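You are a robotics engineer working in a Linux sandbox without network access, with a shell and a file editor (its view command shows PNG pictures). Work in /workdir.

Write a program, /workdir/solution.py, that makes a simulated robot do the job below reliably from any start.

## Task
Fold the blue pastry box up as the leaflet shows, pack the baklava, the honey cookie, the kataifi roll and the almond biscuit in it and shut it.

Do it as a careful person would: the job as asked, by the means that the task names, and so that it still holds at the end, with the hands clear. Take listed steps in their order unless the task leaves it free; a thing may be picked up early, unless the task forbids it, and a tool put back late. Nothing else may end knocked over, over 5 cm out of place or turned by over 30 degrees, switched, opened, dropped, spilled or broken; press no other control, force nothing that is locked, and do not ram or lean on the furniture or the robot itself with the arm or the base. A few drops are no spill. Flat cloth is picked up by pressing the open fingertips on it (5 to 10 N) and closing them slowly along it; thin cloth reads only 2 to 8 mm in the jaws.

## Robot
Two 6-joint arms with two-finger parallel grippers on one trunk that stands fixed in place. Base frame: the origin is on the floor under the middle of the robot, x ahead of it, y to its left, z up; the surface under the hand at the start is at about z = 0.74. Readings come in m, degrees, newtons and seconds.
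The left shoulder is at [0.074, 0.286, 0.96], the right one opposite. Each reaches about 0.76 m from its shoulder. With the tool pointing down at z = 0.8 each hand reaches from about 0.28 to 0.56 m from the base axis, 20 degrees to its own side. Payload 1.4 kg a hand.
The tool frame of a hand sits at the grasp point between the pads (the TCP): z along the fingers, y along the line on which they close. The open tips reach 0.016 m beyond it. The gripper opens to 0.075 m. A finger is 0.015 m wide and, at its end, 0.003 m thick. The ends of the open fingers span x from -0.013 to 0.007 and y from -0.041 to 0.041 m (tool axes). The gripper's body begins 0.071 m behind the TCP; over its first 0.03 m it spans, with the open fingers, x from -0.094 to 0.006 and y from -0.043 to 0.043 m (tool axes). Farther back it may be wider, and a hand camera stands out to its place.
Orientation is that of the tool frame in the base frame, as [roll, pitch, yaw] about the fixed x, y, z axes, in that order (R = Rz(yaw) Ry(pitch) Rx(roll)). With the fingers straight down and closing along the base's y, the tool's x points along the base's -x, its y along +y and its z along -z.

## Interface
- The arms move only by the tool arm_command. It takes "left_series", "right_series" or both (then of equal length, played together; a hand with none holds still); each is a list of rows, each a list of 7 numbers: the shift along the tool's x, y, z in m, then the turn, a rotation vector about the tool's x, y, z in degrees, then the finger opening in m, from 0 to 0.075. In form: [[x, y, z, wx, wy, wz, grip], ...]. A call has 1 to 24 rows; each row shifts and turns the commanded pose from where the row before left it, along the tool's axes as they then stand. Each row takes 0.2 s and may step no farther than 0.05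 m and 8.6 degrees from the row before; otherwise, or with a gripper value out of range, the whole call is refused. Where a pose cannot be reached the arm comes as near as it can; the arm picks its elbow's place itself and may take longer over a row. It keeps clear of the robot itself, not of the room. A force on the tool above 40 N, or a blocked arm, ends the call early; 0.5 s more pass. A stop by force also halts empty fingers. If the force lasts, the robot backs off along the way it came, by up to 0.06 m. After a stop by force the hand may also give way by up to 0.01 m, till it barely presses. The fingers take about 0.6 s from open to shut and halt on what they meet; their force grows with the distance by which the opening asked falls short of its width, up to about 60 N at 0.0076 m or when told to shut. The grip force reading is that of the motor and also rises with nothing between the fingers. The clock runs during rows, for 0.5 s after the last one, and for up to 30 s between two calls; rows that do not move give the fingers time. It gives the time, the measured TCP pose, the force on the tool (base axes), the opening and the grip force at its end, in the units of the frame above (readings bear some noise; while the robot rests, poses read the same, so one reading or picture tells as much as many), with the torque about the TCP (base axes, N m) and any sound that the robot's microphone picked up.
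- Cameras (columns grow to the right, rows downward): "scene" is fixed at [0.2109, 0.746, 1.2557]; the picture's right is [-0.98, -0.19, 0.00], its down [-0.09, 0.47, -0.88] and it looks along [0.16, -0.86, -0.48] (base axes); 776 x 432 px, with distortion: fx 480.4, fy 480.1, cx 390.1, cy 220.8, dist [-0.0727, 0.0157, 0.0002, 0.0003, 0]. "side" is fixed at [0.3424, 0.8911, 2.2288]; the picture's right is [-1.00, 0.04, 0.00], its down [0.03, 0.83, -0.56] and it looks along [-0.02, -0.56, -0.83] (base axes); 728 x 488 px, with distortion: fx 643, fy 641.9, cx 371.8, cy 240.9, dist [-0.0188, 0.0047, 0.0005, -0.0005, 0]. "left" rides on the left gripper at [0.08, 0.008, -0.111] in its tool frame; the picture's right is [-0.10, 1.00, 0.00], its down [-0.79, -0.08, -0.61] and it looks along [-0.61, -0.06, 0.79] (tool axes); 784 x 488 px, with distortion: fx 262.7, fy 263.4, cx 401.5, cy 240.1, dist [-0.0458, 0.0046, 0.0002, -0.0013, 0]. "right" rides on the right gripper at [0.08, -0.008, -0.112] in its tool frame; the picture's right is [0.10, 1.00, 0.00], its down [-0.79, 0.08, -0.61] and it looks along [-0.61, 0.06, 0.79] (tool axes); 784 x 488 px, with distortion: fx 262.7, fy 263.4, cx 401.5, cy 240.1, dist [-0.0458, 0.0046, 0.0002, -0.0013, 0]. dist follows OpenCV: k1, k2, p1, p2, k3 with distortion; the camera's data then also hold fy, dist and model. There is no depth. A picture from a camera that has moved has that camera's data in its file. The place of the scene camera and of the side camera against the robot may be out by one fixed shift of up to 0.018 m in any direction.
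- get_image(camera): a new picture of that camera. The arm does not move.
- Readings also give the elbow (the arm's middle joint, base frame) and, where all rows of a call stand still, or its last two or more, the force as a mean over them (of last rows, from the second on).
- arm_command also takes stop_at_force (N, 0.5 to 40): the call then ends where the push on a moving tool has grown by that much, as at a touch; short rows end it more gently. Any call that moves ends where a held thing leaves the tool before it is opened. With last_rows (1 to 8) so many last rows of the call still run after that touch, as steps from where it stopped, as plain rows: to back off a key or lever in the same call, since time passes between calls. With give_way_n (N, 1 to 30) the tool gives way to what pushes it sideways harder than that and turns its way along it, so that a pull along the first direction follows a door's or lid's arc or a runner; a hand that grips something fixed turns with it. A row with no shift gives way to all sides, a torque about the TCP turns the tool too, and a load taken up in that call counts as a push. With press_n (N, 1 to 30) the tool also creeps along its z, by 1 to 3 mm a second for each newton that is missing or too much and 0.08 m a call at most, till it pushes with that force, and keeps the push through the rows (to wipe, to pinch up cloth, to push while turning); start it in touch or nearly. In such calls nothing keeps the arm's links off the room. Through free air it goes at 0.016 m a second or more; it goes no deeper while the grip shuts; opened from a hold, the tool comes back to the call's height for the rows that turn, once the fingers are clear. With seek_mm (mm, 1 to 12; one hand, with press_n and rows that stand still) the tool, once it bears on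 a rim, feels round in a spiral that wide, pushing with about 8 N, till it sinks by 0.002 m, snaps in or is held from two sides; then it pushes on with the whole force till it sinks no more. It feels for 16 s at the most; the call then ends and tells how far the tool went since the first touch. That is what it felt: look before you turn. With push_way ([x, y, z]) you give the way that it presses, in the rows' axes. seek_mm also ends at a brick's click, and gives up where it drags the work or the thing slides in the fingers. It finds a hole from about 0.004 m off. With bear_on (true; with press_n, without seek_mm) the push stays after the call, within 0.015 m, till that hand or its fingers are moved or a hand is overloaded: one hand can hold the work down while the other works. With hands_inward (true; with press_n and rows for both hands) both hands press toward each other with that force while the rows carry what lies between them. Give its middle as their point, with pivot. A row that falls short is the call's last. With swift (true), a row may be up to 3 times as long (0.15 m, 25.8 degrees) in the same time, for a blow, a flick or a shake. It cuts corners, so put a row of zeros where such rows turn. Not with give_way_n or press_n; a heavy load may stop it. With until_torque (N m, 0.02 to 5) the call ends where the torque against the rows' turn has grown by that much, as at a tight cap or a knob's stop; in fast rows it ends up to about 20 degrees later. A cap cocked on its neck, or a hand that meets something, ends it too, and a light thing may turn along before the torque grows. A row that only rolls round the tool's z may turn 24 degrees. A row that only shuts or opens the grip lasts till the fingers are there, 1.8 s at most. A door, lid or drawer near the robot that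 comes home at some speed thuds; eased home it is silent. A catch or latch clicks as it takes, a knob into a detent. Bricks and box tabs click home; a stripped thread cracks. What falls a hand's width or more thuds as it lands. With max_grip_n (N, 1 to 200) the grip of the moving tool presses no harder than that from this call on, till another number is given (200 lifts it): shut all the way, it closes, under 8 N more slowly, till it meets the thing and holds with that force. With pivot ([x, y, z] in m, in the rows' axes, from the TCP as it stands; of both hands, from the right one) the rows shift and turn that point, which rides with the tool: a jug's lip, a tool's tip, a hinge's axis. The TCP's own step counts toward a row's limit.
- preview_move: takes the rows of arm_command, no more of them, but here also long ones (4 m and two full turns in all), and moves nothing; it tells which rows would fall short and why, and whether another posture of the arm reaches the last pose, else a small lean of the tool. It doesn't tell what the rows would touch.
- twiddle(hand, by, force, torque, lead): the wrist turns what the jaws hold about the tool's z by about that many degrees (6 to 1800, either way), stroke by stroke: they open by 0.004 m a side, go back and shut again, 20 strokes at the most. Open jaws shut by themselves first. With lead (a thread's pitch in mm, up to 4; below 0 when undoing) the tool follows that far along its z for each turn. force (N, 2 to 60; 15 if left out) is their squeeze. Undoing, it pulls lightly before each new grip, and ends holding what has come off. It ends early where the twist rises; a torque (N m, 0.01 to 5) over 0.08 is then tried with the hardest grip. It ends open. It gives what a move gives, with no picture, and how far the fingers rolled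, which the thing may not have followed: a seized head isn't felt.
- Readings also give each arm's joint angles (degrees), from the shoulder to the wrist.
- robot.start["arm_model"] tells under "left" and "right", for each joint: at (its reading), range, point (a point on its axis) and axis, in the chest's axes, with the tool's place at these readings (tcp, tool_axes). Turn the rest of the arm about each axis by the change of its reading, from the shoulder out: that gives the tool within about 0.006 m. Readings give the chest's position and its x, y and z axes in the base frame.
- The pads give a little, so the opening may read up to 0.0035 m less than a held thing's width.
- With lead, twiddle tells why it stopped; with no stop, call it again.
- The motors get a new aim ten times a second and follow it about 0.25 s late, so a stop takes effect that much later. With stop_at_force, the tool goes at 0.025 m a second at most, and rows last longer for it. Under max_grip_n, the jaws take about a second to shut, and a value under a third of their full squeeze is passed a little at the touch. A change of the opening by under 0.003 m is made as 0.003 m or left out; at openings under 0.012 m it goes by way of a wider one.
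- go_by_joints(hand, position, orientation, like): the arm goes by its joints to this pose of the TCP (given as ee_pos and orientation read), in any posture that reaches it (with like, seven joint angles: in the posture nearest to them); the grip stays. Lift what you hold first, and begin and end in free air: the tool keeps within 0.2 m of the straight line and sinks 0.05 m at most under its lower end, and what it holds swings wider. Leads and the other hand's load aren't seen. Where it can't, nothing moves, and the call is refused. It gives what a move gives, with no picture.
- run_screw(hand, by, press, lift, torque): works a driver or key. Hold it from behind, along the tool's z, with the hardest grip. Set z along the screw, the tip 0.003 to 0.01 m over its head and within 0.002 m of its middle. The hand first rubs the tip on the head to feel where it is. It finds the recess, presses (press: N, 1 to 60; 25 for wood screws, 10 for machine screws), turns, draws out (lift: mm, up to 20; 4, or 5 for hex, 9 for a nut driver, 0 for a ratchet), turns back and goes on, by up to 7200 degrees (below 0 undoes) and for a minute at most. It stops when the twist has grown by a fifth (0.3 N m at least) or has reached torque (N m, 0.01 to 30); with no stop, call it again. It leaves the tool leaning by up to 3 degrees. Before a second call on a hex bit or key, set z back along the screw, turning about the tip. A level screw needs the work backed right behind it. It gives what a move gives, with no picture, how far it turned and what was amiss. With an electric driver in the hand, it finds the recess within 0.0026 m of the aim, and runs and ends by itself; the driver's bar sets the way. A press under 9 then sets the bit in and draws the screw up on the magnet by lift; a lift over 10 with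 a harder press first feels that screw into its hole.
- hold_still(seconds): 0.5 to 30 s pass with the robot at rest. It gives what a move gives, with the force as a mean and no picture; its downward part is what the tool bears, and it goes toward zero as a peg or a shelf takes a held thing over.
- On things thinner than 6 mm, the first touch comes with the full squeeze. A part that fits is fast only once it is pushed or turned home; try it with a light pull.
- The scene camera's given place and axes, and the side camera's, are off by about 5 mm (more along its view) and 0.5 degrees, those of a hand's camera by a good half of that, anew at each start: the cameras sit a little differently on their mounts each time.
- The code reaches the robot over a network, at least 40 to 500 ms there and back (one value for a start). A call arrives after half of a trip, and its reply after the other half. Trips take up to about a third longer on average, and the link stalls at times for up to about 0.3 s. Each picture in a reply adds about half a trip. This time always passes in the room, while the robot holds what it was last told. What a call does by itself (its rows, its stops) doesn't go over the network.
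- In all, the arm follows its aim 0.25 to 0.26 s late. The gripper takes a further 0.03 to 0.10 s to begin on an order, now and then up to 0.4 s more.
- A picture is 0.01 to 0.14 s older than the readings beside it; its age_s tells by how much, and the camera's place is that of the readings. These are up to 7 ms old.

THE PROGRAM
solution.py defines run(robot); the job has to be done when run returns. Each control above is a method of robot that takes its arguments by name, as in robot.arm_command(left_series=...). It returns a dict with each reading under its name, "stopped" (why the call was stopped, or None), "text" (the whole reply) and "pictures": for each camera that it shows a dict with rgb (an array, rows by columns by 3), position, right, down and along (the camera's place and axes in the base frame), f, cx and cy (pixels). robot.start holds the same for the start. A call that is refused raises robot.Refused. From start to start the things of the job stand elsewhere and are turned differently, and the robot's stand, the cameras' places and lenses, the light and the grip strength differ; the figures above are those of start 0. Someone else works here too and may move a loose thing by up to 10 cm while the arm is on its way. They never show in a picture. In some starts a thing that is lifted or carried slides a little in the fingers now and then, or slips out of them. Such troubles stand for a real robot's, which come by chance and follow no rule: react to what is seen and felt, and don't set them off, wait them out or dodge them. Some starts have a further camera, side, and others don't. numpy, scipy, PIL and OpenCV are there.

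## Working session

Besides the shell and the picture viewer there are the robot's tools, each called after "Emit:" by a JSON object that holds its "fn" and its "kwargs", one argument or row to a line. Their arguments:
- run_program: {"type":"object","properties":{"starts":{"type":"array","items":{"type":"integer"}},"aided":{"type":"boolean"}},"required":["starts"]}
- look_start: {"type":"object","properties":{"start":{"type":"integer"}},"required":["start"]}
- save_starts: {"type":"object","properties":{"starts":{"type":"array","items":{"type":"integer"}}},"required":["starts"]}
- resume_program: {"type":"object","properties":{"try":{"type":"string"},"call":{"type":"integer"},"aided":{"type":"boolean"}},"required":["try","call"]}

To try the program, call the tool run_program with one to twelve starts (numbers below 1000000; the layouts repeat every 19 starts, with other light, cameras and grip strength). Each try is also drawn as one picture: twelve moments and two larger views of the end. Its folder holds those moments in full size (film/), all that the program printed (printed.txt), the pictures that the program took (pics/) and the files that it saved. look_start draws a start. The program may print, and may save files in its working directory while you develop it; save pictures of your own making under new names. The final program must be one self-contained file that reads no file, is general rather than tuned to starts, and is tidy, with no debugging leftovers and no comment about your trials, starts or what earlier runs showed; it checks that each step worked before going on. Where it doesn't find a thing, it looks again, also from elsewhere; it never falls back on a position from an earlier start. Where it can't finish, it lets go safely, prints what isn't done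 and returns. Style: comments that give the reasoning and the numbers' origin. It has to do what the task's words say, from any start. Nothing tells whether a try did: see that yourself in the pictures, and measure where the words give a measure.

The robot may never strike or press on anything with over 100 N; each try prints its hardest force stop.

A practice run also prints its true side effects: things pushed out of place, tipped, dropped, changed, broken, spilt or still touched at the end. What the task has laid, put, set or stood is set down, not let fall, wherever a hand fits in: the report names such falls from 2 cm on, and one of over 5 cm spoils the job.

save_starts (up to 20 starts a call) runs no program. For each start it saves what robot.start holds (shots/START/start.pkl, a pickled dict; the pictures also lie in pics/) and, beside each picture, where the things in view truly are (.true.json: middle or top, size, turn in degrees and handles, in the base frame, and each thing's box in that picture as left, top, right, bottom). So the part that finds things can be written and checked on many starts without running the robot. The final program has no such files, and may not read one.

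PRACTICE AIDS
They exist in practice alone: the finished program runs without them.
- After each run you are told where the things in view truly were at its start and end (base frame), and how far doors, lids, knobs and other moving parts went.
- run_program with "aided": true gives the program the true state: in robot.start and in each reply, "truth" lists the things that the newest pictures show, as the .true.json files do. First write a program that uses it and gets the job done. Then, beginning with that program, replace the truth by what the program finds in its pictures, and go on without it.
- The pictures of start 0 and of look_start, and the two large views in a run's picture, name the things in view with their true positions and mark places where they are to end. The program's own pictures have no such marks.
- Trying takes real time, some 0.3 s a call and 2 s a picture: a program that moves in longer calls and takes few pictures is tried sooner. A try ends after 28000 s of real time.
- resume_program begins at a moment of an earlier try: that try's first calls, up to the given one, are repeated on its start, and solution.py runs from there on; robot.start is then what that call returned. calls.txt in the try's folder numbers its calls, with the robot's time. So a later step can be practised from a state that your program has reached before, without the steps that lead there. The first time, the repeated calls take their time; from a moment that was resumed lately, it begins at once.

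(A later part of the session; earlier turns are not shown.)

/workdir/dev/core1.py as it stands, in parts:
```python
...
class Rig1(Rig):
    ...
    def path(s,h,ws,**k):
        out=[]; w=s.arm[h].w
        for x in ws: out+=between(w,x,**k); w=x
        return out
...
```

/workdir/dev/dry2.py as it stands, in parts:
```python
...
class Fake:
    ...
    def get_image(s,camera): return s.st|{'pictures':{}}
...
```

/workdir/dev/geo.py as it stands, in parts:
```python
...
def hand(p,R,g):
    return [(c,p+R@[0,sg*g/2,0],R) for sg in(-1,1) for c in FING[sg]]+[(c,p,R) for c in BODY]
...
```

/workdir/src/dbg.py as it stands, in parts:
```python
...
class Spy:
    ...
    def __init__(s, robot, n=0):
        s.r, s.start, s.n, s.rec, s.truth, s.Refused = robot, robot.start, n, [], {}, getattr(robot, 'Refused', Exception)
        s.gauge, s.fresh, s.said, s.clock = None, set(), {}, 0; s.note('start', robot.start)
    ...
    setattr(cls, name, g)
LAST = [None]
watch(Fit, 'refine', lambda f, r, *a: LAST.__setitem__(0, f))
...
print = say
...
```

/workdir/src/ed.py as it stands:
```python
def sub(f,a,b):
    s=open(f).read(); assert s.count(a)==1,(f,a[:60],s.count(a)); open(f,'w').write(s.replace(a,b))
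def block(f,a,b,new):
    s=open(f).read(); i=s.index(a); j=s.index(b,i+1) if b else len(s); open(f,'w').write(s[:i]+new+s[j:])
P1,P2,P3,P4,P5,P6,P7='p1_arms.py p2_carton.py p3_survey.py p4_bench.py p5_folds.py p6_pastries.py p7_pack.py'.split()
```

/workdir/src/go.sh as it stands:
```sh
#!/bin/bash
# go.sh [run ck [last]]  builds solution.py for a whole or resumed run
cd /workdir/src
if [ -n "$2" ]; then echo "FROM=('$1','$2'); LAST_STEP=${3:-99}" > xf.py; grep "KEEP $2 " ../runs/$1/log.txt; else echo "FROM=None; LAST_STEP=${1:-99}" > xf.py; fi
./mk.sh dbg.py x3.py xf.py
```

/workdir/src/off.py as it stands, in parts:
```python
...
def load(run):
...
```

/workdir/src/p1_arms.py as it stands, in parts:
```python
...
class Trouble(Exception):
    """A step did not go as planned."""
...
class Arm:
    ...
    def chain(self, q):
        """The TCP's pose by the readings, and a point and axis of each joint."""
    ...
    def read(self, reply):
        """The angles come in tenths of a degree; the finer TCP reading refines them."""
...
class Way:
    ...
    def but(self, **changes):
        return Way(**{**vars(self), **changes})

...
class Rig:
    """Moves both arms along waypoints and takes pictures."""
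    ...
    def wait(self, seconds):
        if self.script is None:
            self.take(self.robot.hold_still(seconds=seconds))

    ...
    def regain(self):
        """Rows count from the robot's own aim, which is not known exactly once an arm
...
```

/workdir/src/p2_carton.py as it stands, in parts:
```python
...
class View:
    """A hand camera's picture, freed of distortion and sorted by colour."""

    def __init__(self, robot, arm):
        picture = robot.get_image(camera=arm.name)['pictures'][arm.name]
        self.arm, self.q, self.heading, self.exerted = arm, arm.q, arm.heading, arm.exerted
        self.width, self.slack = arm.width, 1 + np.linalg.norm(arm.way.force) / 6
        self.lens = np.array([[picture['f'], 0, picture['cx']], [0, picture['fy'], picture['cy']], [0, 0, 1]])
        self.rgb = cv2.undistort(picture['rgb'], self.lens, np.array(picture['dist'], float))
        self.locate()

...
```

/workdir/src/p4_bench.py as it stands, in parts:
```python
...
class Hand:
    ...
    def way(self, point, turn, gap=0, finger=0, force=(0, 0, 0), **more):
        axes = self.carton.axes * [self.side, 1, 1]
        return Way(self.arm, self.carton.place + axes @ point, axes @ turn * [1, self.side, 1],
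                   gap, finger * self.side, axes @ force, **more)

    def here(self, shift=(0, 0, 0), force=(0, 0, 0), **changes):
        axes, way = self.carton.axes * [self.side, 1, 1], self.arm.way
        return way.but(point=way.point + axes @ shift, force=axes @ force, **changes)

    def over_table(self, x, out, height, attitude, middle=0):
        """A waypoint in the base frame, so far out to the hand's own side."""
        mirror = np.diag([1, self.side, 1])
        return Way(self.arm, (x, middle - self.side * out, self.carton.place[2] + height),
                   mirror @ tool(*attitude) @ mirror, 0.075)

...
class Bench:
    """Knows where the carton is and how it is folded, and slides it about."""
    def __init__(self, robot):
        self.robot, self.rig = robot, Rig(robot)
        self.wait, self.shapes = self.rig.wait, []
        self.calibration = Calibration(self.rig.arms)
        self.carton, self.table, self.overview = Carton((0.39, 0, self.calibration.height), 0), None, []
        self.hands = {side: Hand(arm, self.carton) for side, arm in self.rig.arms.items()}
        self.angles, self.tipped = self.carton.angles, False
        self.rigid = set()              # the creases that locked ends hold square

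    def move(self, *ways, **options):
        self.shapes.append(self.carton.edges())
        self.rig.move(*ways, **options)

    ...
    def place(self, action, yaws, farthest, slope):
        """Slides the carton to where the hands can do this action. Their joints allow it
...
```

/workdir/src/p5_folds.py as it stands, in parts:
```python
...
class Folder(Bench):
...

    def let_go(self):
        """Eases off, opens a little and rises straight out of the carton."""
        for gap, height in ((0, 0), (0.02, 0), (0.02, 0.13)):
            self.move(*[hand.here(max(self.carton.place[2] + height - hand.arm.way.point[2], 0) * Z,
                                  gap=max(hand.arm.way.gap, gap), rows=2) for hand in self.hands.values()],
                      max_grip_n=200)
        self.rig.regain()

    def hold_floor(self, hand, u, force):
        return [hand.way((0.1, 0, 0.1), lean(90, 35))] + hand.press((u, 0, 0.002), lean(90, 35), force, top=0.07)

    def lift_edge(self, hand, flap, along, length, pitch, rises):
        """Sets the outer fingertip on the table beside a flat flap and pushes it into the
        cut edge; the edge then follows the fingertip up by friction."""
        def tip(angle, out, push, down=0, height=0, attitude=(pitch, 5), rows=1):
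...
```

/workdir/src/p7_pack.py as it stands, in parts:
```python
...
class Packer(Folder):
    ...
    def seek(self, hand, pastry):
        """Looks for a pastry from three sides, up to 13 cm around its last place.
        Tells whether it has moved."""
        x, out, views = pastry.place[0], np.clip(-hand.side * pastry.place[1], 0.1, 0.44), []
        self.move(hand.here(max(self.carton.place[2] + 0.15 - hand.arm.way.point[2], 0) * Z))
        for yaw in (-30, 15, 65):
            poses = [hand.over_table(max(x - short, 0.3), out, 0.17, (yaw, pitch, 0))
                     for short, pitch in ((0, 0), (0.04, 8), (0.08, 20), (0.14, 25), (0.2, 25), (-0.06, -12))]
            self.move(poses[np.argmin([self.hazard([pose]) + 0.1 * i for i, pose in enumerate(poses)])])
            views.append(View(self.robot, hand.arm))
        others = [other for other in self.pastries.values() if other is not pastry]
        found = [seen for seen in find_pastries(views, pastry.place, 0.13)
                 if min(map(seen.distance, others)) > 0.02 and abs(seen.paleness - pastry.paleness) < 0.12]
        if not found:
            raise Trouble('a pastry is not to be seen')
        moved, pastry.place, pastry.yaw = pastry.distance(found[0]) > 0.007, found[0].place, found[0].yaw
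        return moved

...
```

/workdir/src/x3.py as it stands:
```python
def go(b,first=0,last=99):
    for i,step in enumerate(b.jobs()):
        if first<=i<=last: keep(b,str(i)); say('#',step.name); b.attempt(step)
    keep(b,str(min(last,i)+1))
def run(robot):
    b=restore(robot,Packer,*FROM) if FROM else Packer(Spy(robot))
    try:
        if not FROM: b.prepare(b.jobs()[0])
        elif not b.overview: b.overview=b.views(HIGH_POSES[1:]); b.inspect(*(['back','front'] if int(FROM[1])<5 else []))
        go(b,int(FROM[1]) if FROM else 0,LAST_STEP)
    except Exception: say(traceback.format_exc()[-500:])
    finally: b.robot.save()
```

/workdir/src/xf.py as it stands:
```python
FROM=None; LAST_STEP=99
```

View /workdir/v/a.png

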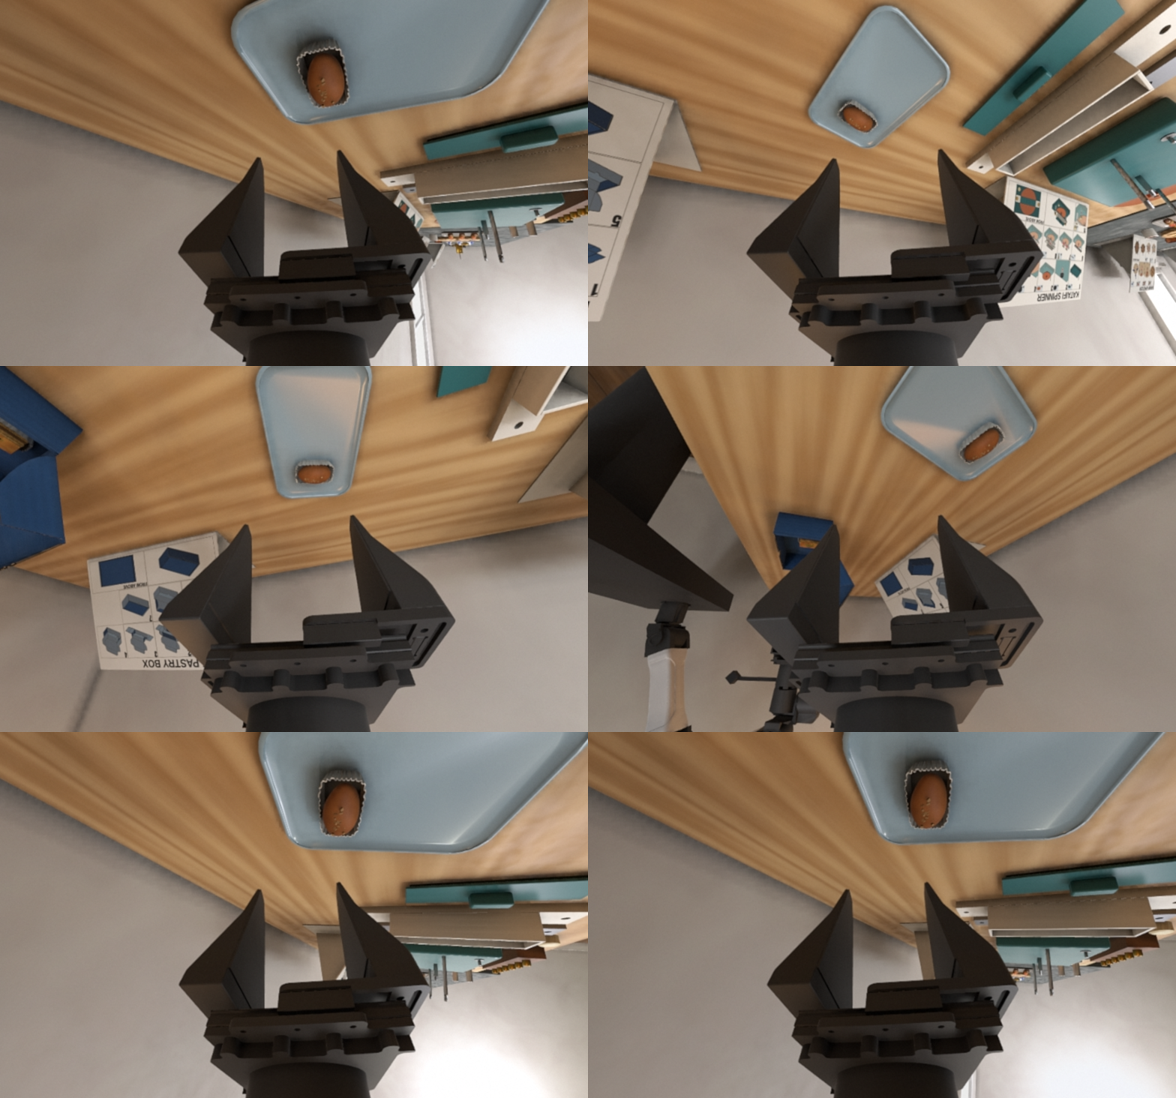

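```bash
cd /workdir/src && cat > t29.py <<'E'
import pickle,sys,glob,numpy as np
sys.path.insert(0,'/workdir')
from scipy.spatial.transform import Rotation as Ro
for d in sorted(glob.glob('/workdir/runs/%s_*'%sys.argv[1])):
    rec=[x for x in pickle.load(open(d+'/rec.pkl','rb')) if x[0] not in('fit','restore')]
    s=rec[0][1]; mount={}
    pose=lambda r,h:(np.array(r[h+'_ee_pos']),Ro.from_euler('xyz',r[h+'_orientation'],degrees=True).as_matrix())
    ax=lambda p:np.array([p[k] for k in('right','down','along')]).T
    for h in('left','right'):
        p,R=pose(s,h); pic=s['pictures'][h]; mount[h]=R.T@(pic['position']-p),R.T@ax(pic)
    out=[]
    for n,(name,r) in enumerate(rec):
        if name=='get_image':
            h=list(r['pictures'])[0]; pic=r['pictures'][h]; p,R=pose(last,h)
            out.append((n,np.linalg.norm(pic['position']-p-R@mount[h][0])*1e3,np.degrees(Ro.from_matrix(ax(pic)@(R@mount[h][1]).T).magnitude()),pic.get('age_s',-1)))
        else: last=r
    out=np.array(out); print(d[-12:],'pct50/90/99 mm',np.percentile(out[:,1],[50,90,99]).round(1),'deg',np.percentile(out[:,2],[50,90,99]).round(2),[(int(n),round(a,1),round(b,1)) for n,a,b,c in out[np.argsort(-out[:,1])[:7]].tolist()])
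print(pic.keys(), r.keys() if name=='get_image' else '')
E
python3 t29.py 093; python3 t29.py 091
```

```text
/093_start22 pct50/90/99 mm [0.7 1.3 2.9] deg [0.08 0.18 0.59] [(317, 3.5, 0.7), (22, 3.3, 0.6), (327, 2.5, 0.3), (164, 1.8, 0.1), (170, 1.7, 0.1), (52, 1.6, 0.1), (114, 1.6, 0.1)]
/093_start24 pct50/90/99 mm [0.6 1.3 8.6] deg [0.09 0.23 1.53] [(428, 13.4, 1.5), (332, 10.4, 0.8), (335, 7.2, 2.1), (352, 6.5, 1.6), (371, 4.9, 0.2), (409, 3.1, 0.1), (390, 2.6, 0.3)]
/093_start26 pct50/90/99 mm [0.5 1.1 1.7] deg [0.1  0.19 0.33] [(260, 2.7, 0.2), (269, 2.0, 0.1), (383, 1.4, 0.1), (436, 1.3, 0.1), (184, 1.3, 0.1), (47, 1.3, 0.2), (71, 1.2, 0.2)]
/093_start27 pct50/90/99 mm [0.6 1.1 1.3] deg [0.09 0.16 0.25] [(184, 1.6, 0.1), (46, 1.2, 0.1), (114, 1.2, 0.0), (104, 1.2, 0.2), (146, 1.2, 0.1), (37, 1.2, 0.2), (12, 1.2, 0.3)]
/093_start28 pct50/90/99 mm [0.5 0.9 1.3] deg [0.11 0.19 0.34] [(353, 1.4, 0.1), (117, 1.4, 0.3), (12, 1.3, 0.4), (375, 1.3, 0.0), (6, 1.2, 0.1), (23, 1.2, 0.1), (225, 1.1, 0.3)]
/093_start29 pct50/90/99 mm [0.6 1.1 1.6] deg [0.09 0.19 0.29] [(368, 1.8, 0.1), (104, 1.7, 0.1), (149, 1.6, 0.2), (235, 1.5, 0.1), (12, 1.4, 0.2), (9, 1.3, 0.1), (246, 1.3, 0.1)]
dict_keys(['position', 'right', 'down', 'along', 'f', 'cx', 'cy', 'fy', 'dist', 'model', 'age_s']) dict_keys(['stopped', 'text', 'taken', 'truth', 'pictures'])
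s/091_start1 pct50/90/99 mm [0.6 1.2 1.5] deg [0.11 0.18 0.34] [(131, 1.6, 0.2), (63, 1.6, 0.2), (389, 1.5, 0.1), (193, 1.4, 0.1), (324, 1.4, 0.2), (365, 1.3, 0.2), (345, 1.3, 0.2)]
s/091_start2 pct50/90/99 mm [0.6 1.1 1.5] deg [0.08 0.17 0.31] [(36, 1.8, 0.1), (71, 1.6, 0.1), (353, 1.5, 0.2), (305, 1.4, 0.1), (68, 1.3, 0.3), (116, 1.3, 0.1), (176, 1.3, 0.0)]
s/091_start4 pct50/90/99 mm [0.6 1.1 1.5] deg [0.1  0.19 0.28] [(69, 1.7, 0.2), (177, 1.6, 0.2), (275, 1.5, 0.3), (392, 1.4, 0.3), (328, 1.4, 0.1), (66, 1.4, 0.1), (48, 1.4, 0.2)]
s/091_start6 pct50/90/99 mm [0.7 1.3 1.6] deg [0.12 0.22 0.36] [(338, 1.8, 0.2), (12, 1.6, 0.3), (117, 1.5, 0.2), (74, 1.4, 0.3), (75, 1.4, 0.1), (297, 1.4, 0.2), (227, 1.4, 0.2)]
dict_keys(['position', 'right', 'down', 'along', 'f', 'cx', 'cy', 'fy', 'dist', 'model', 'age_s']) dict_keys(['stopped', 'text', 'taken', 'truth', 'pictures'])
```

```bash
cd /workdir/src && cat ed.py && grep -n "View(" p*.py dbg.py x3.py rf.py off.py dry.py | cut -c1-170
```

```text
def sub(f,a,b):
    s=open(f).read(); assert s.count(a)==1,(f,a[:60],s.count(a)); open(f,'w').write(s.replace(a,b))
def block(f,a,b,new):
    s=open(f).read(); i=s.index(a); j=s.index(b,i+1) if b else len(s); open(f,'w').write(s[:i]+new+s[j:])
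P1,P2,P3,P4,P5,P6,P7='p1_arms.py p2_carton.py p3_survey.py p4_bench.py p5_folds.py p6_pastries.py p7_pack.py'.split()
p4_bench.py:72:            views += [View(self.robot, arm) for arm in self.rig.arms.values()]
p7_pack.py:65:            views.append(View(self.robot, hand.arm))
p7_pack.py:100:            for seen in find_pastries([View(self.robot, hand.arm)], pastry.place, 0.025)[:1]:
p7_pack.py:145:        if any(seen.distance(pastry) < 0.016 for seen in find_pastries([View(self.robot, arm)], pastry.place, 0.025)):
rf.py:23:    a.q,a.heading,a.width=q,h,w; F=np.array([0,0,-(F[2]-3)*(F[2]>10)]); a.way.force=F; a.exerted=a.jacobian(q)[:3].T@F; v=View(R,a); v.n=n; return v
off.py:16:            R.get_image=lambda camera:r; views.append(View(R,rig.arms[1 if cam=='right' else -1])); views[-1].n=i
```

```bash
cd /workdir/src && python3 - <<'E'
from ed import *
sub(P1,'''    def move(self, *ways, **options):
        """Each hand''','''    def picture(self, arm):
        """A hand camera's picture. A far stretched arm settles slowly; the picture is taken
        again while its camera is not where the last readings put it (noise: 1.5 mm)."""
        for _ in range(6):
            picture = self.robot.get_image(camera=arm.name)['pictures'][arm.name]
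            p, R = arm.chain(arm.q)[:2]
            if np.linalg.norm(p + R @ arm.mount[0] - picture['position']) < 0.0025:
                break
            self.wait(0.5)
        return picture

    def move(self, *ways, **options):
        """Each hand''')
sub(P2,'''    def __init__(self, robot, arm):
        picture = robot.get_image(camera=arm.name)['pictures'][arm.name]
''','''    def __init__(self, rig, arm):
        picture = rig.picture(arm)
''')
sub(P4,'View(self.robot, arm)','View(self.rig, arm)')
sub(P4,'self.robot, self.rig = robot, Rig(robot)','self.rig = Rig(robot)')
s=open(P7).read().replace('View(self.robot,','View(self.rig,'); open(P7,'w').write(s)
sub(P4,'''    def over_table(''','''    def raised(self, height, **changes):
        """The present waypoint, at least so high. Beyond 0.52 m from its shoulder a hand can only rise inward."""
        rise = max(self.carton.place[2] + height - self.arm.way.point[2], 0)
        out = (self.arm.way.point - self.arm.points[0]) * [1, 1, 0]
        shift = rise * Z - np.clip(np.linalg.norm(out) - 0.52, 0, rise) * out / np.linalg.norm(out)
        return self.here(**changes).but(point=self.arm.way.point + shift)

    def over_table(''')
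block(P5,'    def let_go(self):','    def hold_floor','''    def let_go(self):
        """Eases off, opens a little and rises out of the carton. If a fingertip catches
        on the way, the hands begin again from where they were stopped."""
        for _ in range(4):
            try:
                for gap, height in ((0, 0), (0.02, 0.005), (0.02, 0.13)):
                    self.move(*[hand.raised(height, gap=max(hand.arm.way.gap, gap), rows=2) for hand in self.hands.values()],
                              max_grip_n=200)
                return self.rig.regain()
            except Trouble as trouble:
                print('Trouble:', trouble)
        raise Trouble('the hands do not come free')

''')
sub(P7,"self.move(hand.here(max(self.carton.place[2] + 0.15 - hand.arm.way.point[2], 0) * Z))","self.move(hand.raised(0.15))")
sub('dbg.py',"LAST = [None]","LAST = [None]; Bench.robot = property(lambda b: b.rig.robot)")
E
grep -n "self.robot" p[2-7]*.py | head; sed -n 15,30p rf.py
```

```text
            n+=1
            if name=='get_image':
                cam=list(r['pictures'])[0]
                if cam in fs: a=rig.arms[1 if cam=='right' else -1]; views.append((n,a,a.q,a.heading,a.width,a.force,r['pictures'][cam],fs[cam].pop(0)))
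            elif 'left_ee_pos' in r: rig.take(r)
    return b,fits,views
def mkview(n,a,q,h,w,F,pic,f):
    class R: get_image=lambda camera:{'pictures':{a.name:{**pic,'rgb':np.array(Image.open(f).convert('RGB'))}}}
    a.q,a.heading,a.width=q,h,w; F=np.array([0,0,-(F[2]-3)*(F[2]>10)]); a.way.force=F; a.exerted=a.jacobian(q)[:3].T@F; v=View(R,a); v.n=n; return v
def refit(b,entry):
    r,vs=entry
    for k,a in b.rig.arms.items(): a.errors=r['errors'][k]
    c=r['carton']; b.carton.place,b.carton.yaw=c['place'].copy(),c['yaw']; b.angles.update(c['angles'])
    vs=[mkview(*v) for v in vs]
    for v,x in zip(vs,r.get('views',[])): v.exerted,v.width,v.slack=x
    ok=b.fit(vs,r['loose'],r['reach']); return ok,LAST[0]
```

```bash
cd /workdir/src && sed -i "s/class R: get_image=lambda camera:{'pictures':{a.name:{\*\*pic,'rgb':np.array(Image.open(f).convert('RGB'))}}}/class R: picture=lambda arm:{**pic,'rgb':np.array(Image.open(f).convert('RGB'))}/" rf.py && ./go.sh
```

```text
(no output)
```

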